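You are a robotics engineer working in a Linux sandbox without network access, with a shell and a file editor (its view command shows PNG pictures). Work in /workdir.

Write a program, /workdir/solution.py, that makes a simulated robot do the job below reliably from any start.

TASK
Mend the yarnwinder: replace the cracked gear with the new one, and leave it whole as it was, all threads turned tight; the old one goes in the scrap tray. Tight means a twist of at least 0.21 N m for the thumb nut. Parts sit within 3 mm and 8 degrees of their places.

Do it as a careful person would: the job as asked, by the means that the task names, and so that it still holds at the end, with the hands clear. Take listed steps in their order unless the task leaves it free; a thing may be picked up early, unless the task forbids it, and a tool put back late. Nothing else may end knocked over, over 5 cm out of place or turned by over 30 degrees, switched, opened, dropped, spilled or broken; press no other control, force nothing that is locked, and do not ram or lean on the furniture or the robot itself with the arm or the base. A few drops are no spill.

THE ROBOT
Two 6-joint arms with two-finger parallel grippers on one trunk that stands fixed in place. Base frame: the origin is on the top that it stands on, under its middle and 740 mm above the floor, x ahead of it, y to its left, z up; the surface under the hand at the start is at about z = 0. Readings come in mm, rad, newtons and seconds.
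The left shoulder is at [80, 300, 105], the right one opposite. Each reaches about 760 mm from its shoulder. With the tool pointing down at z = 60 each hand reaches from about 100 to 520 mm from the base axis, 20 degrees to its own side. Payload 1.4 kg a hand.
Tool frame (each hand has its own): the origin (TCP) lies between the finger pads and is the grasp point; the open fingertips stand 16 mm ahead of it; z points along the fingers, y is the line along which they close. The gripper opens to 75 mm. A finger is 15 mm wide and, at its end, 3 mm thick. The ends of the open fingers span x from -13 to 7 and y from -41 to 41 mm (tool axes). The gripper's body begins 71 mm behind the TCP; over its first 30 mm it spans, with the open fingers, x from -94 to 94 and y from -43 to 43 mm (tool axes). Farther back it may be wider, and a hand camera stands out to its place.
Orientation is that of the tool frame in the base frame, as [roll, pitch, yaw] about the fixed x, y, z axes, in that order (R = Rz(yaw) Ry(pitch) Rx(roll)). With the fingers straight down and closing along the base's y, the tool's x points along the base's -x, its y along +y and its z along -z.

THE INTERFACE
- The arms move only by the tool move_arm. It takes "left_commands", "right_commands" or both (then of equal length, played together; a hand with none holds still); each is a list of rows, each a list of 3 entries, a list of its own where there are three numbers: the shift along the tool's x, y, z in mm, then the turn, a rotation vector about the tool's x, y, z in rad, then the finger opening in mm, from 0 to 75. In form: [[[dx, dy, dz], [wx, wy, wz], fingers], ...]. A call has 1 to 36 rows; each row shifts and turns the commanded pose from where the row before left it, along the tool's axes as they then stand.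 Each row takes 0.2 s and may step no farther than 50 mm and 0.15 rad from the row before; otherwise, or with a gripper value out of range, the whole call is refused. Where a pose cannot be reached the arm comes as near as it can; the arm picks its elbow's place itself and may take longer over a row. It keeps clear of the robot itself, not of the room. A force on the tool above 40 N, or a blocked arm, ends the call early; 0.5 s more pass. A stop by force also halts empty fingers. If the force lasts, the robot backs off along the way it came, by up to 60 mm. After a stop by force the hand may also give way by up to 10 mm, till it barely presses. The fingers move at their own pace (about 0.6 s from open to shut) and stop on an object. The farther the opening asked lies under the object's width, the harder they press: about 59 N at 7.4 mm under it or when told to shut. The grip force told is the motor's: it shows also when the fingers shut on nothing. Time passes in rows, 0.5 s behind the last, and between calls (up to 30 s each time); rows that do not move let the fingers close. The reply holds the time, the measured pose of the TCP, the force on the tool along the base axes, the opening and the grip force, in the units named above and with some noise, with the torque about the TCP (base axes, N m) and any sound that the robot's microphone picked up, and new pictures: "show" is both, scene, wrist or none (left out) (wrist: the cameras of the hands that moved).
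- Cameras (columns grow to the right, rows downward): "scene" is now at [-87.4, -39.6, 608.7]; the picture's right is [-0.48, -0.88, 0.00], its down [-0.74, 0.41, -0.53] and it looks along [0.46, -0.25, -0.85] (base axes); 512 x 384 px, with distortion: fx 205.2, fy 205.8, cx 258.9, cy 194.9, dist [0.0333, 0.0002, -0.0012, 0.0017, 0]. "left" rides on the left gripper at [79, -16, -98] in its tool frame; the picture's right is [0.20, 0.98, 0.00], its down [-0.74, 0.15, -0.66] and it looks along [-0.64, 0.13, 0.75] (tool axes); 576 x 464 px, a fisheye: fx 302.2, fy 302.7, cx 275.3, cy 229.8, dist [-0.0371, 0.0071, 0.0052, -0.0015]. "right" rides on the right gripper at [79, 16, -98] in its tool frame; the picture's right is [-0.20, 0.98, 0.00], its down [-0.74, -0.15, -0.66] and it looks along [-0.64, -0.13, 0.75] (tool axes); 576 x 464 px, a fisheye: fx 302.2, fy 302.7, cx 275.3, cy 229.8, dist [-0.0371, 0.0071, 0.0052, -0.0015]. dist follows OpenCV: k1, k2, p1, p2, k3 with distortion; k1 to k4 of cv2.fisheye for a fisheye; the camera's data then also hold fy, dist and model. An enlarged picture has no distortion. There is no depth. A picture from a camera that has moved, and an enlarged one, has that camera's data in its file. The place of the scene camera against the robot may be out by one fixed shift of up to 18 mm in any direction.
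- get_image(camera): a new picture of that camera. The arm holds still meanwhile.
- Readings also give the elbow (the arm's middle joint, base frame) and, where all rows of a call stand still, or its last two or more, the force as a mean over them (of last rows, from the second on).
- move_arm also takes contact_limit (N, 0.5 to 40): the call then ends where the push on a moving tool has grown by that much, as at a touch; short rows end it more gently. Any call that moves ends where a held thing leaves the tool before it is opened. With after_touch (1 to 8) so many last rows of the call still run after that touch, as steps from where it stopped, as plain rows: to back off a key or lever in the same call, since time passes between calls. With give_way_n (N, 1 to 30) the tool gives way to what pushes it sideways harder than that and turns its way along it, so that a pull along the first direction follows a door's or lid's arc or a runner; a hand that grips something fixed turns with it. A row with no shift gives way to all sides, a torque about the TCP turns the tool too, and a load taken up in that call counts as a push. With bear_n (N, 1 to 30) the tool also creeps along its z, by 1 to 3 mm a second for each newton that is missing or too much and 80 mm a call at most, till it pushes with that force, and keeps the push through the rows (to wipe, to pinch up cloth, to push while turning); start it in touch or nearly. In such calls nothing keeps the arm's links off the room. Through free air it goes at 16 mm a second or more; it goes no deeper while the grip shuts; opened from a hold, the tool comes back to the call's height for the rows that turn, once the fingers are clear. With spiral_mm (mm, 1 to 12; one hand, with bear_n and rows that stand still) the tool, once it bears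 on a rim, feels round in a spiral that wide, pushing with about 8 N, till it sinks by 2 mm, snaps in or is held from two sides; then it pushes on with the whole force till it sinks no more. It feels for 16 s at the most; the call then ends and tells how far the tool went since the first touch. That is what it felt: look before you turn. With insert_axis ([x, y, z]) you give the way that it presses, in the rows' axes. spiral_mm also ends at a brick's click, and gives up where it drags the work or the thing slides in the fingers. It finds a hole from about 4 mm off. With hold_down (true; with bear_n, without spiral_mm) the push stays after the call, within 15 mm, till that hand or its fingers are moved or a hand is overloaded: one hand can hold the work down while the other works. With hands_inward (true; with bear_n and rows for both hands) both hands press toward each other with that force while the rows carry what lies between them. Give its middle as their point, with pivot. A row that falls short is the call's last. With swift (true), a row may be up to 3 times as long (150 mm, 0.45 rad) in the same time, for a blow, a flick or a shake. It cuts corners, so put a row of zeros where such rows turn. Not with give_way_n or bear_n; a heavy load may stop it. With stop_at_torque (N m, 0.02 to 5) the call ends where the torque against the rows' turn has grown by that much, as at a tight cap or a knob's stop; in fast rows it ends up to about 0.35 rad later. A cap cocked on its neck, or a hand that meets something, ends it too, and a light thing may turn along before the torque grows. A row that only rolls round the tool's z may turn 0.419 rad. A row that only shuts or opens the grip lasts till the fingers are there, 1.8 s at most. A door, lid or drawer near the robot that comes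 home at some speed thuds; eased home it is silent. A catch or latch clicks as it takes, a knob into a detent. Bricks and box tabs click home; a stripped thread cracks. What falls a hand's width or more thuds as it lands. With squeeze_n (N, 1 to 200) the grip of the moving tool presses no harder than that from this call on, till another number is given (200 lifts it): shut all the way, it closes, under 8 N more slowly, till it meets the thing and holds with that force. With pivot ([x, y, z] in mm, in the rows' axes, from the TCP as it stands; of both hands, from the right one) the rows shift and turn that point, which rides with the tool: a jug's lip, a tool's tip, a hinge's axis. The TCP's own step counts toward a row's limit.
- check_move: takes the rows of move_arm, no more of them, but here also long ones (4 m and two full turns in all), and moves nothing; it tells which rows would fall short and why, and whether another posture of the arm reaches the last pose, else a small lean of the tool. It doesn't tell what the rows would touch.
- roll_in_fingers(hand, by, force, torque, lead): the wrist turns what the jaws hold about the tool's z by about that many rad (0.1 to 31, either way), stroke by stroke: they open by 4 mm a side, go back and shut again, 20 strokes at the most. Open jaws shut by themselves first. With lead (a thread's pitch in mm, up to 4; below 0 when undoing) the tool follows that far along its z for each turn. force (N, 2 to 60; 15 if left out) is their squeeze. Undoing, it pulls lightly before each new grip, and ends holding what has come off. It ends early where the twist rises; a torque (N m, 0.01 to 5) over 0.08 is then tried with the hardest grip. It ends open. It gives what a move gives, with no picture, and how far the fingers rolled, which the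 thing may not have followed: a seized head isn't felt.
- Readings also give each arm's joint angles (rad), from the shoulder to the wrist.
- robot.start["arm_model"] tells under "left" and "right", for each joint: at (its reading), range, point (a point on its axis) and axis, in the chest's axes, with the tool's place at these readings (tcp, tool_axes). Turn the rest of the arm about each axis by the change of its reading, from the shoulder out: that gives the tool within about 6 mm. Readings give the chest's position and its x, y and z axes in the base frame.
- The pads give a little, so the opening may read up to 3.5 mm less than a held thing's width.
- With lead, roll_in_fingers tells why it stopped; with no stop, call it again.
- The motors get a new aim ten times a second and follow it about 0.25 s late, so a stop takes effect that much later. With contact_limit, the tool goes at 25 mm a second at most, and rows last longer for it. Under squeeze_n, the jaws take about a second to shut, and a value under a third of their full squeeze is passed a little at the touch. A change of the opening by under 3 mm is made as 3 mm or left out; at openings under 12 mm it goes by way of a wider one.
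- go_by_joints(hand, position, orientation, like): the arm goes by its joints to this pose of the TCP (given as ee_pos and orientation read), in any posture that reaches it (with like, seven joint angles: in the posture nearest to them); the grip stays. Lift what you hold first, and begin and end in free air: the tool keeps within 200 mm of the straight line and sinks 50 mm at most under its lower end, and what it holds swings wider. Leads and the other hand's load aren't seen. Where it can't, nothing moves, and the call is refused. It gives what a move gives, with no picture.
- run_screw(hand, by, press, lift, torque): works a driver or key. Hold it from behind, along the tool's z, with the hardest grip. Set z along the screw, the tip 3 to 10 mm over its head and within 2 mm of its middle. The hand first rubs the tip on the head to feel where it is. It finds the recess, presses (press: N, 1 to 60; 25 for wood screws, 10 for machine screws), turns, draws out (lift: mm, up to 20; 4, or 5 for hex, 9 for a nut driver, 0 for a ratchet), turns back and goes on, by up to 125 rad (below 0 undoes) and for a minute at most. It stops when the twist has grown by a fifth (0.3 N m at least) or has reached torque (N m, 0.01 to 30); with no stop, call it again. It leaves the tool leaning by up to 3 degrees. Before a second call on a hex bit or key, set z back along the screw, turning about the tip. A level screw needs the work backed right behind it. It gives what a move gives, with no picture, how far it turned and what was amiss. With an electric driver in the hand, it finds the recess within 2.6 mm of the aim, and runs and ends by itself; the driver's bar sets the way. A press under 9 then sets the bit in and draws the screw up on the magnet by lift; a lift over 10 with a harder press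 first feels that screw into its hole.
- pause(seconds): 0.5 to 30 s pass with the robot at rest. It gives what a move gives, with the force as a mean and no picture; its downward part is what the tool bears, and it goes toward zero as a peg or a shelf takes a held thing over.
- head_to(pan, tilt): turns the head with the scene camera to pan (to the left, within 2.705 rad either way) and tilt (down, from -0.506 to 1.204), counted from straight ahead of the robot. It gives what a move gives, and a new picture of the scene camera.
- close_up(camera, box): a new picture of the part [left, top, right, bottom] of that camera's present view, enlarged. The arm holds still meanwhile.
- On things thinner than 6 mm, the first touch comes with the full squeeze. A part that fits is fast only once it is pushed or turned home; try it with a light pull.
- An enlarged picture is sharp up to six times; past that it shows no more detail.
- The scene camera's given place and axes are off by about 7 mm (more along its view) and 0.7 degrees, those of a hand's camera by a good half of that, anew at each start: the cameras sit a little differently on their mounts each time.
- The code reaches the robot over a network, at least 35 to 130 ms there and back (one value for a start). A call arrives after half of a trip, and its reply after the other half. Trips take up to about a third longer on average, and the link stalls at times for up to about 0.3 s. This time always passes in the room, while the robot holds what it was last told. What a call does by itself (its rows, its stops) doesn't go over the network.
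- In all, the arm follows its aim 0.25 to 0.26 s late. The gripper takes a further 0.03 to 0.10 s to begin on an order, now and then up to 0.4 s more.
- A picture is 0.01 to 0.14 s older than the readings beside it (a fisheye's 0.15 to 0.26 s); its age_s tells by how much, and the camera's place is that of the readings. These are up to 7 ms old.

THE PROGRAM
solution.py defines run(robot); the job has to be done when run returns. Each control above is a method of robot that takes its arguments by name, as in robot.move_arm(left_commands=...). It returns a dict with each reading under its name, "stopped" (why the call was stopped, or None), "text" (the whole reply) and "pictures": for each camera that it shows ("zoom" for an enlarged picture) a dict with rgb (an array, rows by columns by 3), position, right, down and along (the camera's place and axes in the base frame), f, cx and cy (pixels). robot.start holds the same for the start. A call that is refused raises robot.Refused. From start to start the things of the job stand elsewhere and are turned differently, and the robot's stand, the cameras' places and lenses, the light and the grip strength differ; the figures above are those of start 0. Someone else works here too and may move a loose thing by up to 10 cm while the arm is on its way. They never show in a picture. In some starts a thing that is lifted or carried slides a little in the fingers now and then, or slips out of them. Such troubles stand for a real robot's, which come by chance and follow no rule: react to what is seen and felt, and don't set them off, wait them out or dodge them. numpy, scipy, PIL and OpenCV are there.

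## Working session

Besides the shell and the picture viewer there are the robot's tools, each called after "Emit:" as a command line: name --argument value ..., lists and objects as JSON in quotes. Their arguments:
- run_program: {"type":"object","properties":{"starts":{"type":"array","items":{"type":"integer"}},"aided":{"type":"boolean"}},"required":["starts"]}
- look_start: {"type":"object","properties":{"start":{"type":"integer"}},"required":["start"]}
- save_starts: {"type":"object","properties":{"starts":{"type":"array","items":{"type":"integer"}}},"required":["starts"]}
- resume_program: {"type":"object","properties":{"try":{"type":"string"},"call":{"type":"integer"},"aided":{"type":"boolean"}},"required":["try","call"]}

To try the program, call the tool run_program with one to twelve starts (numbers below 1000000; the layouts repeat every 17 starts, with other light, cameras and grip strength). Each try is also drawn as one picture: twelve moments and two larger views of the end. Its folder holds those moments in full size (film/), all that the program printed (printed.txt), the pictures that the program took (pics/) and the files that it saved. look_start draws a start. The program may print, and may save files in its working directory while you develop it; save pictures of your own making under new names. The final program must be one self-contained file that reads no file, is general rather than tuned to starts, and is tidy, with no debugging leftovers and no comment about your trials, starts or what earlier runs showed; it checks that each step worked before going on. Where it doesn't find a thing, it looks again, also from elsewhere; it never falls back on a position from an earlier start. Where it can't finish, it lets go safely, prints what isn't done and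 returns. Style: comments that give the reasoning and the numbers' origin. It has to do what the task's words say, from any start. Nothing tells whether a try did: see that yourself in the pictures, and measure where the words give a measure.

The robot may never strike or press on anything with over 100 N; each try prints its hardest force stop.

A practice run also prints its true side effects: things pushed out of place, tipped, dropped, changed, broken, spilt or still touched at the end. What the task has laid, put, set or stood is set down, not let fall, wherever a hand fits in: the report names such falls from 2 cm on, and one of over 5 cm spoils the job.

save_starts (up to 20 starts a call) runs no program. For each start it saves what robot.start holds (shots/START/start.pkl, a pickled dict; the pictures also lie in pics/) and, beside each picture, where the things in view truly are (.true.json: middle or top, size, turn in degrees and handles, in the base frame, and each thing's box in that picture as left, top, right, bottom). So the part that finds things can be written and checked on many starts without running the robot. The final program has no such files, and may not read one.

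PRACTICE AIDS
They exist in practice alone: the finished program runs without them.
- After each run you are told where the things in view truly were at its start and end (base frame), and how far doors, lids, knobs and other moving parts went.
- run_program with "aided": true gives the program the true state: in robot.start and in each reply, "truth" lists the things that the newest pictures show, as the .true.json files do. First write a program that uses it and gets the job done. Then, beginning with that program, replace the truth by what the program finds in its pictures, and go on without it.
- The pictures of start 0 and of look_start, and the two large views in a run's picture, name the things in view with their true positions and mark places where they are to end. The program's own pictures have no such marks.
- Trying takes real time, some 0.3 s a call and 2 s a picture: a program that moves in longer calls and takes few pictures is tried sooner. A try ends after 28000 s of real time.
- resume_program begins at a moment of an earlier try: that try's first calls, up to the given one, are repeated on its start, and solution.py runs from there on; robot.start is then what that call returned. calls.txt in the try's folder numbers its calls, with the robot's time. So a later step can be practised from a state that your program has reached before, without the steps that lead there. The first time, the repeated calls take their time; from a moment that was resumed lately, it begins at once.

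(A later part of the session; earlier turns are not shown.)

```bash
cd /workdir; cat src/a_geom.py src/b_shape.py
```

```text
from contextlib import suppress
from functools import cached_property

import cv2
import numpy as np
from scipy.linalg import cho_factor, cho_solve
from scipy.ndimage import gaussian_filter1d
from scipy.sparse.csgraph import dijkstra
from scipy.spatial import ConvexHull
from scipy.spatial.transform import Rotation

# Lengths are in mm, angles in rad; a pose is a 4 x 4 matrix.
DEG = np.pi / 180
UP = np.array([0.0, 0.0, 1.0])


def pose(p=(0, 0, 0), turn=(0, 0, 0)):
    """The pose at p, turned by a rotation vector."""
    T = np.eye(4)
    T[:3, :3] = cv2.Rodrigues(np.array(turn, float))[0]
    T[:3, 3] = p
    return T


def upright(x=0.0, y=0.0, z=0.0, yaw=0.0):
    return pose((x, y, z), (0, 0, yaw))


def inv(T):
    U = np.eye(4)
    U[:3, :3] = T[:3, :3].T
    U[:3, 3] = -T[:3, :3].T @ T[:3, 3]
    return U


def carry(T, points):
    return np.asarray(points, float) @ T[:3, :3].T + T[:3, 3]


def rotvec(R):
    return Rotation.from_matrix(R[:3, :3]).as_rotvec()


def nudged(T, step):
    """T shifted by step[:3] and turned about its own origin by step[3:], both in the outer frame."""
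    U = pose(T[:3, 3] + step[:3], step[3:6])
    U[:3, :3] = U[:3, :3] @ T[:3, :3]
    return U


def gap(A, B):
    """The step that nudges B into A."""
    return np.r_[A[:3, 3] - B[:3, 3], rotvec(A[:3, :3] @ B[:3, :3].T)]


def raised(T, height):
    return pose((0, 0, height)) @ T


def poses_of(steps):
    T = np.tile(np.eye(4), (len(steps), 1, 1))
    T[:, :3, :3], T[:, :3, 3] = Rotation.from_rotvec(steps[:, 3:]).as_matrix(), steps[:, :3]
    return T


def nudged_all(poses, steps):
    """As nudged, for many poses, many steps or both."""
    moves = poses_of(np.atleast_2d(steps))
    T = moves @ poses
    T[:, :3, 3] = poses[..., :3, 3] + moves[:, :3, 3]
    return T


def unit(v):
    return v / np.maximum(np.linalg.norm(v, axis=-1, keepdims=True), 1e-9)


def wrap(angle, period=2 * np.pi):
    return (angle + period / 2) % period - period / 2


def yaw_of(T):
    return np.arctan2(T[1, 0] - T[0, 1], T[0, 0] + T[1, 1])


def tilt_of(T):
    return np.arccos(np.clip(T[2, 2], -1, 1))


def level(T, z=0.0):
    """The upright pose at height z that lies under T."""
    return upright(*T[:2, 3], z, yaw_of(T))


class Picture:
    """A picture with its lens, and the camera's pose as the robot reads it."""

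    def __init__(self, data):
        self.rgb = np.asarray(data["rgb"], np.float32)
        self.size = np.array(self.rgb.shape[1::-1])
        self.f = np.array([data["f"], data.get("fy", data["f"])])
        self.centre = np.array([data["cx"], data["cy"]])
        self.model = data.get("model")
        self.dist = np.array(data.get("dist", np.zeros(5)), float)
        u, _, v = np.linalg.svd(np.array([data["right"], data["down"], data["along"]], float).T)
        self.read = pose(data["position"])
        self.read[:3, :3] = u @ v
        self.blurred = {}

    def project(self, P):
        """Pixels of points in the camera's frame."""
        k = self.dist
        if self.model == "fisheye":
            r = np.maximum(np.hypot(P[..., 0], P[..., 1]), 1e-9)
            a = np.minimum(np.arctan2(r, P[..., 2]), 1.3)
            a2 = a * a
            xy = P[..., :2] * (a * (1 + a2 * (k[0] + a2 * (k[1] + a2 * (k[2] + a2 * k[3])))) / r)[..., None]
        else:
            xy = P[..., :2] / np.maximum(P[..., 2:], 1e-3)
            if self.model:
                x, y = xy[..., 0], xy[..., 1]
                r2 = x * x + y * y
                g = 1 + r2 * (k[0] + r2 * (k[1] + r2 * k[4]))
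                xy = np.stack([x * g + 2 * k[2] * x * y + k[3] * (r2 + 2 * x * x),
                               y * g + k[2] * (r2 + 2 * y * y) + 2 * k[3] * x * y], -1)
        return xy * self.f + self.centre

    def rays(self, pixels):
        """Unit rays in the camera's frame."""
        xy = ((np.asarray(pixels, float) - self.centre) / self.f).reshape(-1, 1, 2)
        if self.model == "fisheye":
            xy = cv2.fisheye.undistortPoints(xy, np.eye(3), self.dist)
        elif self.model:
            xy = cv2.undistortPoints(xy, np.eye(3), self.dist)
        return unit(np.c_[xy.reshape(-1, 2), np.ones(len(xy))])

    def shows(self, P, margin=4):
        """Which points lie in the picture; a fisheye's is black beyond 62 degrees."""
        px = self.project(P)
        inside = ((px > margin) & (px < self.size - 1 - margin)).all(-1)
        return inside & (unit(P)[..., 2] > np.cos(60 * DEG))

    def box_round(self, P, margin, least, most):
        """A square in the picture round these points, from least to most pixels out from its middle."""
        px = np.clip(self.project(P), 0, self.size)
        half = np.clip(np.ptp(px, axis=0).max() / 2 + margin, least, most)
        middle = np.clip((px.min(0) + px.max(0)) / 2, half, self.size - half)
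        return [*(middle - half), *(middle + half)]

    def at(self, pixels, image=None):
        pixels = np.asarray(pixels, np.float32)
        flat = pixels.reshape(len(pixels), -1, 2)
        out = cv2.remap(self.rgb if image is None else image, flat, None, cv2.INTER_LINEAR,
                        borderMode=cv2.BORDER_REPLICATE)
        return out.reshape(pixels.shape[:-1] + (-1,))

    def slopes(self, blur):
        """Slopes of the blurred log colour, along the rows and down the columns."""
        if blur not in self.blurred:
            image = cv2.GaussianBlur(np.log(self.rgb + DARK), (0, 0), blur)
            self.blurred[blur] = np.gradient(image, axis=1), np.gradient(image, axis=0)
        return self.blurred[blur]


# ---------------------------------------------------------------- shapes

# Typical RGB of each material. Only their ratios are used, so light and colour cast drop out.
COLOURS = {
    "table": (160, 156, 140), "beech": (172, 138, 76), "walnut": (105, 68, 44), "steel": (135, 128, 115),
    "brass": (150, 105, 22), "red": (135, 36, 30), "knob": (170, 135, 78), "green": (66, 130, 70),
    "blue": (38, 72, 112), "black": (52, 50, 46), "ochre": (135, 108, 36), "orange": (180, 72, 18),
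    "slate": (75, 77, 73), "finger": (48, 46, 42), "bore": (60, 44, 32),
}
MATERIALS = list(COLOURS)
# Log colour as two hue axes and brightness; shading changes brightness, so that counts less.
HUE_AXES = np.array([[0.707, -0.707, 0], [0.408, 0.408, -0.816], [0.2, 0.2, 0.2]])
DARK = 12.0  # added before the logarithm, to keep the grain of dark pixels down
TONES = np.log(np.array([COLOURS[m] for m in MATERIALS]) + DARK) @ HUE_AXES.T


def turned(profile, x=0.0, y=0.0, sides=32, phase=0.0):
    """Corners of a convex lathe shape with the profile [(radius, z), ...]."""
    a = phase + np.arange(sides) * 2 * np.pi / sides
    return np.vstack([np.c_[x + r * np.cos(a), y + r * np.sin(a), np.full(sides, z)] for r, z in profile])


def block(x0, x1, y0, y1, z0, z1, bevel=0.0):
    """Corners of a box with bevelled edges."""
    out = []
    for sx, sy, sz in np.ndindex(2, 2, 2):
        corner = np.array([(x0, x1)[sx], (y0, y1)[sy], (z0, z1)[sz]], float)
        inward = bevel * (1 - 2 * np.array([sx, sy, sz]))
        out += [corner + inward * keep for keep in 1 - np.eye(3)]
    return np.array(out)


def teeth(count, sections, phase=0.0):
    """One convex piece a tooth, from its corners (radius, half width, z)."""
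    one = [(r, side * w, z) for r, w, z in sections for side in (1, -1)]
    return [carry(upright(yaw=phase + 2 * np.pi * i / count), one) for i in range(count)]


def skin(corners, spacing):
    """Points all over a convex piece, about `spacing` apart."""
    hull = ConvexHull(corners)
    points = [hull.points[hull.vertices]]
    for a, b, c in hull.points[hull.simplices]:
        n = int(2 * np.ptp([a, b, c], axis=0).max() / spacing) + 1
        i, j = np.triu_indices(n + 1)
        points.append(a + np.outer(i, b - a) / n + np.outer(n - j, c - a) / n)
    points = np.vstack(points)
    return points[np.unique(np.round(points / spacing), axis=0, return_index=True)[1]]


def solid(corners):
    """The upright cylinder or the box round a piece: middle, half sizes and rounding of the corners."""
    middle, half = (corners.max(0) + corners.min(0)) / 2, np.ptp(corners, axis=0) / 2
    radius = np.hypot(*(corners - middle)[:, :2].T).max()
    if radius < 1.16 * half[:2].min():
        return middle, np.array([0, 0, half[2]]), radius
    return middle, half, 0.0


class Shape:
    """A rigid thing made of convex pieces, with sample points along its edges.

    pieces: [(corners, material, trust)]; trust weighs the piece's edges, 0 lets it only hide things.
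    bores: [(x, y, radius)], upright holes through a flat shape.
    bulk: coarser pieces to keep clear of, where the true ones are many.
    plain: the share of its outline that has to show in a picture for the thing to count as seen.
    """

    def __init__(self, pieces, bores=(), bulk=None, spacing=2.0, plain=0.6):
        self.plain = plain
        self.bulk = bulk or [piece[0] for piece in pieces]
        self.solids = [solid(corners) for corners in self.bulk]
        self.planes, self.material, balls, rows = [], [], [], []
        for corners, material, trust in pieces:
            hull = ConvexHull(corners)
            self.planes.append(np.unique(hull.equations.round(5), axis=0))
            self.material.append(MATERIALS.index(material))
            middle = (corners.max(0) + corners.min(0)) / 2
            balls.append(np.r_[middle, np.linalg.norm(corners - middle, axis=1).max()])
            if trust:
                rows += self._edge_rows(hull, spacing, trust)
        self.corners = np.vstack([piece[0] for piece in pieces])
        self.balls, self.bores, self.height = np.array(balls), bores, self.corners[:, 2].max()
        for x, y, radius in bores:
            for a in np.linspace(0, 2 * np.pi, int(4 * np.pi * radius / spacing), endpoint=False):
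                c, s = np.cos(a), np.sin(a)
                rows += [[x + radius * c, y + radius * s, z, -s, c, 0, *UP, *-UP, 1, 0.5] for z in (0, self.height)]
        rows = np.array(rows).reshape(-1, 14)
        self.point, self.tangent, self.face_a, self.face_b = np.split(rows[:, :12], 4, axis=1)
        self.sharp, self.trust = rows[:, 12] > 0, rows[:, 13]

    @staticmethod
    def _edge_rows(hull, spacing, trust):
        rows, normal = [], hull.equations[:, :3]
        for i, (corners, neighbours) in enumerate(zip(hull.simplices, hull.neighbors)):
            for k, j in enumerate(neighbours):
                bend = normal[i] @ normal[j]
                if j < i or bend > 0.99999:
                    continue
                a, b = hull.points[np.delete(corners, k)]
                length = np.linalg.norm(b - a)
                n = max(1, round(length / spacing))
                weight = trust * min(1.0, length / n / spacing)
                rows += [[*(a + (b - a) * (m + 0.5) / n), *((b - a) / length), *normal[i], *normal[j],
                          bend < 0.8, weight] for m in range(n)]
        return rows

    @cached_property
    def skin(self):
        return np.vstack([skin(corners, 8.0) for corners in self.bulk])

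    @cached_property
    def footprint(self):
        """Points of the shape's shadow from above, 3 mm over its foot."""
        points = np.c_[self.skin[:, :2], np.full(len(self.skin), 3)]
        return points[np.unique(np.round(points / 18), axis=0, return_index=True)[1]]

    def distance(self, points):
        """Signed distance of points (..., 3) from the bulk."""
        nearest = np.full(points.shape[:-1], np.inf)
        for middle, half, rounding in self.solids:
            x, y, z = np.moveaxis(np.abs(points - middle) - half, -1, 0)
            side = np.hypot(np.maximum(x, 0), np.maximum(y, 0)) + np.minimum(np.maximum(x, y), 0) - rounding
            distance = np.hypot(np.maximum(side, 0), np.maximum(z, 0)) + np.minimum(np.maximum(side, z), 0)
            nearest = np.minimum(nearest, distance)
        return nearest

    def cast(self, origin, rays):
        """Distance to the first piece along each ray (inf for none), and its material."""
        depth, material = np.full(len(rays), np.inf), np.zeros(len(rays), int)
        to = self.balls[:, :3] - origin
        near = (to * to).sum(1) - (rays @ to.T) ** 2 < self.balls[:, 3] ** 2
        for k in np.flatnonzero(near.any(0)):
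            i, planes = np.flatnonzero(near[:, k]), self.planes[k]
            slope = rays[i] @ planes[:, :3].T
            t = -(planes[:, :3] @ origin + planes[:, 3]) / np.where(slope == 0, 1e-12, slope)
            enter, leave = np.where(slope < 0, t, -np.inf).max(1), np.where(slope < 0, np.inf, t).min(1)
            hit = (enter < leave) & (enter > 0) & (enter < depth[i])
            depth[i[hit]], material[i[hit]] = enter[hit], self.material[k]
        for x, y, radius in self.bores:
            t = (np.array([[self.height], [0]]) - origin[2]) / np.minimum(rays[:, 2], -1e-6)
            enters, leaves = np.linalg.norm(origin[:2] - (x, y) + t[..., None] * rays[:, :2], axis=2) < radius + 0.1
            depth[enters], material[enters] = np.where(leaves, np.inf, t[1])[enters], MATERIALS.index("bore")
        return depth, material


def cast(things, rays):
    """Casts rays from the camera at things, a list of (shape, pose in the camera's frame).

    Gives depth, material and the index of the thing hit; whatever is not modelled counts as table.
    """
    depth, material, owner = np.full(len(rays), np.inf), np.zeros(len(rays), int), np.full(len(rays), -1)
    for k, (shape, T) in enumerate(things):
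        d, m = shape.cast(inv(T)[:3, 3], rays @ T[:3, :3])
        closer = d < depth
        depth[closer], material[closer], owner[closer] = d[closer], m[closer], k
    return depth, material, owner


class Outline:
    """The edges that a picture should show of things[k], with the change of colour across each."""

    def __init__(self, picture, things, k, creases=True, most=700):
        shape, T = things[k]
        self.picture = picture
        sight = shape.point - inv(T)[:3, 3]
        a, b = (sight * shape.face_a).sum(1) < 0, (sight * shape.face_b).sum(1) < 0
        i = np.flatnonzero((a != b) | (a & b & shape.sharp & creases))
        i = i[picture.shows(carry(T, shape.point[i]))]
        thinning = max(1.0, len(i) / most)
        i = i[np.arange(0, len(i) - 0.5, thinning).astype(int)]
        P, tangent = carry(T, shape.point[i]), shape.tangent[i] @ T[:3, :3].T
        across = np.cross(unit(P), tangent)
        foreshortening = np.linalg.norm(across, axis=1)
        across = unit(across)
        # Rays 0.8 mm to either side of an edge tell what meets there.
        rays = unit(np.vstack([P, P - 0.8 * across, P + 0.8 * across]))
        depth, material, owner = (found.reshape(3, -1) for found in cast(things, rays))
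        depth -= np.linalg.norm(P, axis=1)
        change = TONES[material[2]] - TONES[material[1]]
        coloured = np.linalg.norm(change, axis=1) > 0.15
        seen = (depth[0] > -0.7) & ((depth > -8) | (owner == k)).all(0) & (foreshortening > 0.3) & (coloured | creases)
        self.point, self.across = shape.point[i][seen], across[seen] @ T[:3, :3]
        self.outward = np.where(depth[2] > depth[1], 1.0, -1.0)[seen]
        self.change, self.coloured = unit(change[seen]), coloured[seen]
        self.weight = (thinning * shape.trust[i] * foreshortening * np.where(coloured, 1.0, 0.3))[seen]

    def pixels(self, T):
        """Each edge point's pixel, its unit normal there, and the pixels per mm across it."""
        px = self.picture.project(carry(T, self.point))
        step = self.picture.project(carry(T, self.point + 0.1 * self.across)) - px
        return px, unit(step), np.linalg.norm(step, axis=1) * 10

    def response(self, slope):
        """How well slopes of log colour (edge, ..., 3) agree with the expected edges."""
        slope = slope @ HUE_AXES.T
        shape = (-1,) + (1,) * (slope.ndim - 2)
        along = (slope * self.change.reshape(shape + (3,))).sum(-1)
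        return np.where(self.coloured.reshape(shape), along, np.abs(slope[..., 2]))

    def shift(self, T, U):
        """How many pixels each edge moves across itself when the thing goes from T to U."""
        px, normal, _ = self.pixels(T)
        return ((self.picture.project(carry(U, self.point)) - px) * normal).sum(1)

    def agreement(self, poses, blur, T):
        """For many poses of the thing near T at once: the summed edge strength under the outline."""
        normal = self.pixels(T)[1]
        P = np.einsum("kij,nj->nki", poses[:, :3, :3], self.point) + poses[:, :3, 3]
        px = self.picture.project(P)
        du, dv = (self.picture.at(px, image) for image in self.picture.slopes(blur))
        r = self.response(du * normal[:, None, :1] + dv * normal[:, None, 1:])
        return self.weight @ (np.tanh(r * blur / 0.12) * self.picture.shows(P))

    def match(self, T, reach):
        """Searches reach pixels to both sides of each edge; keeps where the best edge lies."""
        px, normal, self.scale = self.pixels(T)
        s = np.arange(-int(reach) - 3, int(reach) + 4)
        line = px[:, None] + s[:, None] * normal[:, None]
        side = normal[:, None, ::-1] * (1, -1)
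        profile = sum(self.picture.at(line + k * side) for k in (-1, 0, 1)) / 3
        slope = gaussian_filter1d(profile, 0.9, axis=1, order=1, mode="nearest")
        r = self.response(slope / (gaussian_filter1d(profile, 4, axis=1, mode="nearest") + DARK))
        peak = (r[:, 1:-1] >= r[:, :-2]) & (r[:, 1:-1] > r[:, 2:]) & (np.abs(s[1:-1]) <= reach + 0.5)
        j = 1 + (peak * np.maximum(r[:, 1:-1], 0) * np.exp(-0.5 * (s[1:-1] / (0.7 * reach)) ** 2)).argmax(1)
        n = np.arange(len(j))
        low, top, high = r[n, j - 1], r[n, j], r[n, j + 1]
        self.found = peak[n, j - 1] & (top > np.where(self.coloured, 0.025, 0.012))
        shift = s[j] + np.clip(0.5 * (low - high) / np.minimum(low - 2 * top + high, -1e-9), -1, 1)
        self.normal, self.target = normal, px + shift[:, None] * normal

    def misfit(self, T):
        """Distance in pixels from each edge point to the edge that match found for it."""
        return ((self.picture.project(carry(T, self.point)) - self.target) * self.normal).sum(1)
```

```bash
cd /workdir; cat src/c_fit.py src/d_parts.py src/e_arm.py
```

```text
# ---------------------------------------------------------------- fitting shapes to pictures

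BLURS = (1.3, 2.0, 3.0, 4.5, 7.0)


def spread(shift, turn):
    """Covariance of a pose from its standard deviations (mm and degrees; one number or three)."""
    return np.diag(np.r_[np.ones(3) * shift, np.ones(3) * turn * DEG] ** 2 + np.r_[[1e-6] * 3, [1e-10] * 3])


class Fit:
    """Moves a rigid group of things until its outline lies on the edges in pictures from one viewpoint.

    group and others are lists of (shape, pose in the camera's frame). The unknown is a step about the
    frame `about` (in the camera's frame too) whose prior has the covariance `doubt`.
    """

    def __init__(self, pictures, group, others, about, doubt, creases=False):
        self.pictures, self.group, self.others = pictures, group, others
        self.about, self.doubt, self.creases = about, doubt, creases
        self.step = np.zeros(6)
        self.information, self.pull = np.zeros((6, 6)), np.zeros(6)
        self.quality, self.length = 0.0, 0.0

    def motion(self, step=None):
        step = self.step if step is None else step
        return self.about @ pose(step[:3], step[3:]) @ inv(self.about)

    def outlines(self, picture, most):
        things = [(shape, self.motion() @ T) for shape, T in self.group] + self.others
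        lines = [(Outline(picture, things, k, self.creases, most), T) for k, (_, T) in enumerate(self.group)]
        return [(line, T) for line, T in lines if len(line.point) > 1]

    def search(self, count=500):
        """Draws steps from the prior, then ever nearer to the best ones, and tries them on ever sharper edges."""
        rng = np.random.default_rng(0)
        root = np.linalg.cholesky(self.doubt)
        steps, width = 1.2 * rng.standard_normal((2 * count, 6)) @ root.T, 1.0
        steps[0] = 0
        while True:
            lines = self.outlines(self.pictures[0], 120 // len(self.group) + 40)
            if not lines:
                return self
            weight = sum(line.weight.sum() for line, _ in lines)
            # How far, in pixels, this round's steps scatter the edges.
            scatter = width * np.sqrt(sum(line.weight @ line.shift(self.motion() @ T, self.motion(self.step + d) @ T) ** 2
                                          for line, T in lines for d in root.T) / weight)
            blur = BLURS[min(np.searchsorted(BLURS, scatter / 4), len(BLURS) - 1)]
            motions = self.about @ poses_of(steps) @ inv(self.about)
            score = sum(line.agreement(motions @ T, blur, self.motion() @ T) for line, T in lines) / weight
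            best = steps[np.argsort(0.003 * (np.linalg.solve(root, steps.T) ** 2).sum(0) - score)[:count // 25]]
            self.step = best[0]
            if scatter < 2.5:
                return self
            width *= 0.45
            steps = np.vstack([best, np.repeat(best, 25, 0) + width * rng.standard_normal((25 * len(best), 6)) @ root.T])

    def refine(self, reaches=(7, 5, 4, 3, 3)):
        """Robust least squares; reaches are the search ranges in pixels of the first picture."""
        prior = np.linalg.inv(self.doubt)
        for reach in reaches:
            lines = []
            for picture in self.pictures:
                wide = reach * max(1.0, picture.f[0] / self.pictures[0].f[0]) ** 0.75
                for line, T in self.outlines(picture, 500):
                    line.match(self.motion() @ T, wide)
                    lines.append((line, T, wide))
            if not lines:
                self.quality = self.length = 0.0
                return self
            scale = np.concatenate([line.scale for line, _, _ in lines])
            weight = np.concatenate([line.weight for line, _, _ in lines])
            found = np.concatenate([line.found for line, _, _ in lines])
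            outward = np.concatenate([line.outward for line, _, _ in lines])
            outlier = np.concatenate([np.full(len(line.scale), wide / 2.5) for line, _, wide in lines])
            # An edge is good to 0.4 px and the model to 0.2 mm; errors are alike over some five points.
            variance = 5 * (0.4 ** 2 + (0.2 * scale) ** 2)

            def misfit(step):
                motion = self.motion(step)
                return np.concatenate([line.misfit(motion @ T) for line, T, _ in lines])

            for _ in range(3):
                r = misfit(self.step)
                J = np.array([(misfit(self.step + d) - r) / d.sum() for d in np.diag([1e-2] * 3 + [1e-4] * 3)])
                w = weight * found / variance / (1 + (r / outlier) ** 2) ** 2
                # Blur and the model also make a whole outline some 0.3 mm too wide or narrow, which tells nothing.
                swell = 0.3 * scale * outward
                Jw = J * w - np.outer(J @ (w * swell), w * swell) / (1 + w @ swell ** 2)
                self.information = Jw @ J.T
                self.pull = self.information @ self.step - Jw @ r
                self.step = np.linalg.solve(self.information + prior, self.pull)
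            good = weight * found * (np.abs(misfit(self.step)) < np.maximum(1.2, 0.7 * scale))
            self.length, self.quality = good.sum(), good.sum() / weight.sum()
        return self

    def surprise(self):
        """The step's size in standard deviations of the prior."""
        return np.sqrt(self.step @ np.linalg.solve(self.doubt, self.step))


# ---------------------------------------------------------------- the winder and the hand

def finger(side):
    """One finger in the tool frame, shut; sections (z, near x, far x, inner y, near and far outer y)."""
    sections = [(15.2, 6.6, -5, 0, 2.7, 2), (-10.3, 6.3, -27.4, 0.5, 7.4, 4), (-54.4, 6.6, -48, 4, 25.5, 10)]
    a, b, c = ([(near, side * inner, z), (far, side * inner, z), (near, side * thick, z), (far, side * thin, z)]
               for z, near, far, inner, thick, thin in sections)
    return Shape([(np.array(a + b), "finger", 1), (np.array(b + c), "finger", 0.5)], spacing=1.0)


FINGERS = {1: finger(1), -1: finger(-1)}
PALM = Shape([(block(-70, 14, -45, 45, -90, -48), "finger", 0)])
# The body as the task gives it, the slab that carries the fingers, the camera, and the wrist on its roll axis.
BODY = np.vstack([skin(block(-94, 94, -43, 43, -101, -71), 14), skin(block(-85, 10, -43, 43, -71, -55), 10),
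                  skin(block(60, 105, -40, 40, -135, -90), 20), skin(turned([(45, -100), (45, -230)], -44, 0, 12), 25)])


def hand_skin(opening):
    return np.vstack([BODY] + [FINGERS[s].skin + (0, s * opening / 2, 0) for s in (1, -1)])


def wheel(material, count, root, z, phase=0.0):
    """A gear wheel of module 3, 10 mm thick from z up. Its teeth are pointed at both ends."""
    full, end = [(-0.5, 2.2), (3.4, 1.9), (6.2, 0.75)], [(-0.5, 1.2), (3.4, 0.8), (6.1, 0.15)]
    sections = [(root + r, w, z + h) for outline, heights in ((full, (1.4, 8.6)), (end, (0, 10)))
                for r, w in outline for h in heights]
    return [(piece, material, 1) for piece in [turned([(root, z), (root, z + 10)], sides=48)] + teeth(count, sections, phase)]


def shaft(material, radius, z):
    """A round hub from z up, and on it the hexagon of 16 mm that drives the crank or the cone."""
    return [(turned([(radius, z), (radius, 48.7), (radius - 1.2, 50)]), material, 1),
            (turned([(9.24, 50), (9.24, 62), (7.5, 64)], sides=6, phase=30 * DEG), material, 0.5)]


def big_gear(material):
    return Shape(wheel(material, 24, 32.3, 0) + shaft(material, 12, 10),
                 bulk=[turned([(38.5, 0), (38.5, 10)]), turned([(12, 10), (12, 50)]), turned([(9.3, 50), (9.3, 64)])])


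# Each part stands on its foot at z = 0. In the winder's frame the bar runs along y and the crank points along -x.
STUD_Y, GEAR_Y, PINION_Y = 125.0, 52.0, -45.4
PLATE = block(-52, 52, -150, 150, -0.4, 18, 1.75)
PINS = ([turned([(9, 18), (9, 56)], 0, y) for y in (STUD_Y, -STUD_Y)]
        + [turned([(3.9, foot), (3.9, top - 1.6), (2.9, top)], 0, y, 16)
           for y, foot, top in ((STUD_Y, 56, 86), (-STUD_Y, 56, 86), (GEAR_Y, 18, 94), (0, 18, 67.3))])
YARN_GUIDE = [turned([(1.5, 18), (1.5, 105)], 45, -86.7, 8),
              carry(pose((45, -86.7, 116), (0, 90 * DEG, 0)), turned([(11, -1.5), (11, 1.5)], sides=12))]
BASE = Shape([(PLATE, "beech", 1)]
             + [(turned([(3.8, 18), (3.8, 18.6), (2.3, 19.8)], x, y, 16), "steel", 1) for x in (38, -38) for y in (135, -135)]
             + [(turned([(9.1, 18), (9.1, 18.5)], 0, y), "brass", 0) for y in (GEAR_Y, 0)]
             + [(piece, "steel", 0.3) for piece in PINS] + [(piece, "steel", 0) for piece in YARN_GUIDE],
             bulk=[PLATE] + PINS + YARN_GUIDE)
BAR = Shape([(block(-21, 21, -143, 143, 0, 11, 0.4), "walnut", 1)],
            [(0, y, r) for y, r in ((STUD_Y, 4.7), (GEAR_Y, 12.8), (0, 4.7), (PINION_Y, 11), (-STUD_Y, 4.7))])
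FLUTE = [(r - bevel, w, z) for r, w in ((14.8, 0.4), (13.5, 2.7)) for bevel, z in ((0.6, 5), (0, 5.6), (0, 14.4), (0.6, 15))]
NUT = Shape([(piece, "brass", 1) for piece in teeth(16, FLUTE)]
            + [(turned([(13.5, 5), (13.5, 15)]), "brass", 0), (turned([(9, 0), (9, 5)]), "brass", 0.5)],
            bulk=[turned([(9, 0), (9, 5)]), turned([(14.8, 5), (14.8, 15)])], spacing=1.2)
CONE = Shape([(turned([(40, 0), (40, 3.4)], sides=48), "green", 1), (turned([(20.5, 3.4), (14.5, 82.3), (12.5, 84.3)]), "green", 1)])
CAP = Shape([(turned([(10.9, 0), (10.9, 11.8), (8.4, 14.6)]), "black", 1)], spacing=1.2)
CRANK = Shape([(turned([(15, 0), (15, 14)]), "red", 1), (block(-47.6, 0, -7.6, 7.6, 0, 7, 0.6), "red", 1),
               (turned([(7.9, 7), (7.9, 37.5), (5, 42.4)], -40.3, 0, 24), "knob", 1)])
OLD_GEAR, NEW_GEAR = big_gear("ochre"), big_gear("orange")
DOUBLE = Shape(wheel("blue", 20, 26.2, 12) + [(turned([(9.8, 22), (9.8, 35)]), "blue", 1), (turned([(15, 0), (15, 12)]), "blue", 0)],
               bulk=[turned([(17.4, 0), (17.4, 12)]), turned([(32.4, 12), (32.4, 22)]), turned([(9.8, 22), (9.8, 35)])])
PINION = Shape(wheel("black", 10, 11, 12, 18 * DEG) + shaft("black", 10.1, 0),
               bulk=[turned([(17.3, 12), (17.3, 22)]), turned([(10.1, 0), (10.1, 64)])])
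TRAY_FLOOR = 4.0
# The tray is as grey as its own shadow, so its far edges often do not show.
POSTS = [turned([(6.5, 0), (7, 26), (5.5, 28)], x, y, 16) for x, y in ((-58, -68), (58, -68), (58, 68), (-58, 68))]
TRAY = Shape([(np.vstack([POSTS[k - 1], POSTS[k]]), "slate", 1) for k in range(4)]
             + [(block(-58, 58, -68, 68, 0, TRAY_FLOOR), "slate", 0)],
             bulk=[block(-65, 65, -75, 75, 0, TRAY_FLOOR)] + [block(x - 2, x + 2, -75, 75, 0, 28) for x in (-63, 63)]
             + [block(-65, 65, y - 2, y + 2, 0, 28) for y in (-73, 73)], plain=0.48)
LEAFLET = Shape([(block(0, 3, -210, 210, 0, 298), "table", 1)])
LEAN = pose(turn=(0, 27.5 * DEG, 0))
STAND = Shape([(turned([(55, 0), (55, 600)], 10, 0, 12), "finger", 0)]
              + [(block(28, 100, y - 103, y + 103, 0, 8), "finger", 0) for y in (300, -300)]
              + [(turned([(55, 0), (55, 170)], 65, y, 12), "finger", 0) for y in (300, -300)])


# ---------------------------------------------------------------- one arm

class Chain:
    """An arm's kinematics from robot.start["arm_model"], for many postures at once."""

    def __init__(self, start, side):
        model = start["arm_model"][side]
        chest = pose(start["chest position"])
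        chest[:3, :3] = np.array(start["chest axes"]).T
        self.real = np.flatnonzero(np.linalg.norm(model["axis"], axis=1) > 0.5)
        self.zero, self.range = np.array(model["at"])[self.real], np.array(model["range"])[self.real]
        self.point = carry(chest, np.array(model["point"])[self.real])
        self.axis = unit(np.array(model["axis"])[self.real] @ chest[:3, :3].T)
        self.tool = pose(model["tcp"])
        self.tool[:3, :3] = Rotation.from_matrix(np.array(model["tool_axes"]).T).as_matrix()
        self.tool = chest @ self.tool

    def forward(self, q):
        """Tool poses, their Jacobians, and the pose of each link relative to the start."""
        T = np.tile(np.eye(4), (len(q), 1, 1))
        links, axes, points = [], [], []
        for i, (axis, point) in enumerate(zip(self.axis, self.point)):
            axes.append(T[:, :3, :3] @ axis)
            points.append(T[:, :3, :3] @ point + T[:, :3, 3])
            K, angle = np.cross(np.eye(3), axis), (q[:, i] - self.zero[i])[:, None, None]
            joint = np.tile(np.eye(4), (len(q), 1, 1))
            joint[:, :3, :3] += np.sin(angle) * K + (1 - np.cos(angle)) * (K @ K)
            joint[:, :3, 3] = point - joint[:, :3, :3] @ point
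            T = T @ joint
            links.append(T)
        T = T @ self.tool
        axes, points = np.stack(axes, 1), np.stack(points, 1)
        J = np.concatenate([np.cross(axes, T[:, None, :3, 3] - points), axes], 2)
        return T, J.transpose(0, 2, 1), links

    def solve(self, goals):
        """Joint angles for tool poses, and how far (rad) each posture is from its nearest joint limit."""
        goals = np.asarray(goals).reshape(-1, 4, 4)
        q = np.tile(self.zero, (len(goals), 1))
        wrist = goals[:, :3] @ inv(self.tool) @ np.r_[self.point[5], 1] - self.point[0]
        swing = np.arctan2(wrist[:, 1], wrist[:, 0])
        q[:, 0] = swing * self.axis[0, 2]
        q[:, 5] = wrap(hand_yaw(goals) - swing) * np.sign(self.axis[5, 2])
        lever = np.array([1, 1, 1, 200, 200, 200.0])
        for _ in range(14):
            T, J, links = self.forward(q)
            turn = Rotation.from_matrix(goals[:, :3, :3] @ T[:, :3, :3].transpose(0, 2, 1)).as_rotvec()
            error, J = np.c_[goals[:, :3, 3] - T[:, :3, 3], turn] * lever, J * lever[:, None]
            if np.abs(error).max() < 0.05:
                break
            Jt = J.transpose(0, 2, 1)
            step = np.linalg.solve(Jt @ J + 50 * np.eye(6), Jt @ error[..., None])[..., 0]
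            q += step / np.maximum(1, np.abs(step).max(1, keepdims=True) / 0.5)
        room = np.minimum(q - self.range[:, 0], self.range[:, 1] - q)
        # The arm is stretched straight at an elbow reading of 0.25 or so, and is of no use near there.
        room[:, 2] -= 0.4
        # The robot keeps its wrist about 120 mm from the other arm's foot.
        wrist = links[4][:, :2] @ np.r_[self.point[4], 1]
        room = np.c_[room, (np.linalg.norm(wrist - self.point[0, :2] * (1, -1), axis=1) - 120) / 200]
        return q, np.where(np.abs(error).max(1) < 0.5, room.min(1), -1.0)


class Drift:
    """Learns where the tool truly is, against its reading, from sightings of the winder.

    The error is a Gaussian process over the joint angles: fixed errors of the arm's foot, links and
    joint zeros, a part that bends smoothly with the posture, and play, which fades as the arm travels.
    """

    def __init__(self, chain):
        self.chain = chain
        self.seen, self.errors, self.noise, self.gram = [], [], [], np.zeros((0, 0))

    def _describe(self, q, travel):
        (T,), (J,), links = self.chain.forward(q[None])

        def rigid(link, point, shift, turn):
            R, arm = link[:3, :3], T[:3, 3] - carry(link, point)
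            columns = np.block([[R, np.cross(R.T, arm).T], [np.zeros((3, 3)), R]])
            return columns * np.r_[np.ones(3) * shift, np.ones(3) * turn * DEG]

        # The foot's share includes the error of the winder's place as the scene camera gave it.
        fixed = [rigid(np.eye(4), self.chain.point[0], (14, 14, 3), (0.7, 0.7, 1.0)), J * 2 * DEG]
        fixed += [rigid(link[0], point, 1.0, 0.3) for link, point in zip(links, self.chain.point)]
        return q, travel, np.hstack(fixed), J * DEG

    @staticmethod
    def _kernel(many, one):
        q, travel, fixed, J = (np.array(column) for column in zip(*many))
        apart = (q - one[0]) ** 2
        bend = 1.5 ** 2 * np.exp(-0.5 * apart / 1.2 ** 2) + 0.5 ** 2 * np.exp(-0.5 * apart.sum(1, keepdims=True) / 0.8 ** 2)
        fade = np.exp(-np.abs(travel - one[1]) / 80)[:, None]
        K = fixed @ one[2].T + (J * (bend + 0.08 ** 2 * fade)[:, None]) @ one[3].T
        return (K + fade[..., None] * spread(0.2, 0.05)).reshape(-1, 6)

    def add(self, q, travel, error, noise):
        one = self._describe(q, travel)
        self.seen.append(one)
        self.errors.append(error)
        column = self._kernel(self.seen, one)
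        column[-6:] += noise
        self.gram = np.block([[self.gram, column[:-6]], [column.T]])
        self.factor = cho_factor(self.gram)
        self.weights = cho_solve(self.factor, np.concatenate(self.errors))

    def error(self, q, travel):
        if not self.seen:
            return np.zeros(6)
        return self._kernel(self.seen, self._describe(q, travel)).T @ self.weights

    def doubt(self, q, travel):
        one = self._describe(q, travel)
        own = self._kernel([one], one)
        if not self.seen:
            return own
        k = self._kernel(self.seen, one)
        return own - k.T @ cho_solve(self.factor, k)


def eased(rows):
    """Shares of a way that would take so many rows at full speed, starting and ending gently."""
    count = max(1, int(np.ceil(rows)) + 2 * (rows > 0.5))
    speed = np.minimum(1, np.minimum(np.arange(count) + 0.7, count - 0.5 - np.arange(count)) / 2)
    return np.cumsum(speed) / speed.sum()


class Arm:
    """Moves one hand in true coordinates. The robot does not tell its commanded pose, so that is tracked."""

    def __init__(self, robot, side):
        self.robot, self.side = robot, side
        self.chain = Chain(robot.start, side)
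        self.drift = Drift(self.chain)
        self.travel, self.read = 0.0, None
        self.take(robot.start)
        self.command, self.opening = self.read.copy(), 75.0
        self.parked = self.calibrated = False
        self.held, self.hold = None, None  # the part in the fingers, and its pose in the tool frame
        self.misses = []  # tool poses that the present step has not reached, or has got no hold in
        self.mount = inv(self.read) @ Picture(robot.start["pictures"][side]).read

    def take(self, reply):
        """Keeps the readings of a reply."""
        self.reply = reply
        read = pose(reply[self.side + "_ee_pos"])
        read[:3, :3] = Rotation.from_euler("xyz", reply[self.side + "_orientation"]).as_matrix()
        if self.read is not None:
            self.travel += self.length(read, self.read)
        self.read = read
        self.q = np.array(reply[self.side + "_joint angles"])[self.chain.real]
        self.width = reply[self.side + "_width"]
        self.force = np.array(reply.get(self.side + "_mean force", reply[self.side + "_ft_force"]))
        self.moment = np.array(reply[self.side + "_moment"])

    @staticmethod
    def length(A, B):
        """A distance between poses that counts a turn at a lever of 100 mm."""
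        return np.linalg.norm(gap(A, B) * [1, 1, 1, 100, 100, 100])

    def bearing(self, point):
        """The direction of a point from the arm's foot."""
        return np.arctan2(*(point - self.chain.point[0])[1::-1])

    @property
    def tool(self):
        """Where the tool truly is."""
        return nudged(self.read, self.drift.error(self.q, self.travel))

    def reading_for(self, T):
        """What the arm would read with its tool truly at T."""
        read, travel = T, self.travel + self.length(T, self.tool)
        for _ in range(2):
            read = nudged(T, -self.drift.error(self.chain.solve(read)[0][0], travel))
        return read

    def send(self, commands, rest=2, **options):
        """Plays commanded poses (or a new opening) one a row, then still rows. False if the arm was stopped."""
        commands = list(commands) + [None] * rest
        for i in range(0, len(commands), 36):
            rows, command = [], self.command
            for T in commands[i:i + 36]:
                step = np.eye(4)
                if np.ndim(T):
                    step, command = inv(command) @ T, pose(T[:3, 3], rotvec(T))
                elif T is not None:
                    self.opening = T
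                rows.append([step[:3, 3].tolist(), rotvec(step).tolist(), float(self.opening)])
            self.take(self.robot.move_arm(**{self.side + "_commands": rows}, **options))
            self.command = command
            if self.reply["stopped"] or "out of reach" in self.reply["text"]:
                self.command = self.read.copy()
                return False
        return True

    def glide(self, commands, pace=30.0, **options):
        """Runs to each commanded pose at `pace` mm a row, easing in and out so that no corner is cut."""
        rows = []
        for start, end in zip([self.command] + commands, commands):
            step = gap(end, start)
            # A row may turn by 0.15 rad; 0.11 leaves room for the easing.
            rows += [nudged(start, step * share)
                     for share in eased(max(np.linalg.norm(step[:3]) / pace, np.linalg.norm(step[3:]) / 0.11))]
        return self.send(rows, **options)

    def go(self, poses, pace=30.0, **options):
        """Moves the tool through true poses in free air."""
        done = self.glide([self.reading_for(T) for T in poses], pace, **options)
        # What is left between command and reading is friction, which changes, and sag, which stays.
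        self.command = nudged(self.command, 0.6 * gap(self.read, self.command))
        return done

    def offset(self, step):
        """The command for a true step from here; what friction or a touch holds back stays as it is."""
        goal = self.reading_for(nudged(self.tool, np.r_[step, np.zeros(6 - len(step))]))
        return nudged(self.command, gap(goal, self.reading_for(self.tool)))

    def shift(self, step, pace=10.0, **options):
        return self.glide([self.offset(step)], pace, **options)

    def settle(self, T, within=0.6, tries=4):
        """Corrects the command until the tool lies at T; friction leaves it 1 to 2 mm off at first."""
        for _ in range(tries):
            error = gap(T, self.tool)
            there = np.linalg.norm(error * [1, 1, 0.4, 0, 0, 0]) < within and np.linalg.norm(error[3:]) < 0.8 * DEG
            # Friction alone never holds the hand 3 mm above its command: then it stands on something.
            if there or (self.read - self.command)[2, 3] > 3:
                return
            if not self.shift(error * [0.8, 0.8, 0.8, 0.5, 0.5, 0.5], rest=1):
                return

    def bear(self, force, commands=(), rest=2, **options):
        """Presses straight down with a force while the commands play."""
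        self.send(commands, rest, bear_n=force, insert_axis=(-self.tool[2, :3]).tolist(), **options)
        self.command = self.read.copy()

    def grip(self, opening, **options):
        """A stop on force halts the fingers too, so they are asked again."""
        return any(self.send([opening], rest=2, **options) for _ in range(3))

    def picture(self, box=None):
        return snap(self.robot, self.side, box)

    def limbs(self):
        """The whole arm, rather too thick, as (shape, pose): this is what it may hide from the head's camera."""
        links, tool = self.chain.forward(self.q[None])[2], self.tool
        joints = [carry(link[0], point) + (tool - self.read)[:3, 3] for link, point in zip(links, self.chain.point)]
        ends = [joints[0] * (1, 1, 0), *joints[1:5], carry(tool, (-44, 0, -90))]
        ball = turned([(30, -52), (60, 0), (30, 52)], sides=8)
        pieces = [np.vstack([a + ball, b + ball]) for a, b in zip(ends, ends[1:])]
        pieces += [carry(tool, block(-75, 15, -55, 55, -100, 18)), carry(tool, block(0, 110, -40, 40, -135, -80))]
        return Shape([(piece, "finger", 0) for piece in pieces]), np.eye(4)

    def hand_shapes(self):
        """The fingers and the palm in the hand camera's frame."""
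        T = inv(self.mount)
        return [(FINGERS[s], T @ pose((0, s * self.width / 2, 0))) for s in (1, -1)] + [(PALM, T)]


def snap(robot, camera, box=None):
    if box is None:
        return Picture(robot.get_image(camera=camera)["pictures"][camera])
    return Picture(robot.close_up(camera=camera, box=[int(v) for v in box])["pictures"]["zoom"])


def hand_yaw(T):
    return np.arctan2(-T[..., 0, 1], T[..., 1, 1])


def hand_pose(point, yaw, pitch=0.0):
    """The tool pose with the middle of the fingertips at point, leaning its fingers forward by pitch."""
    return upright(*point, yaw) @ pose(turn=(0, np.pi - pitch, 0)) @ pose((-1, 0, -15.2))
```

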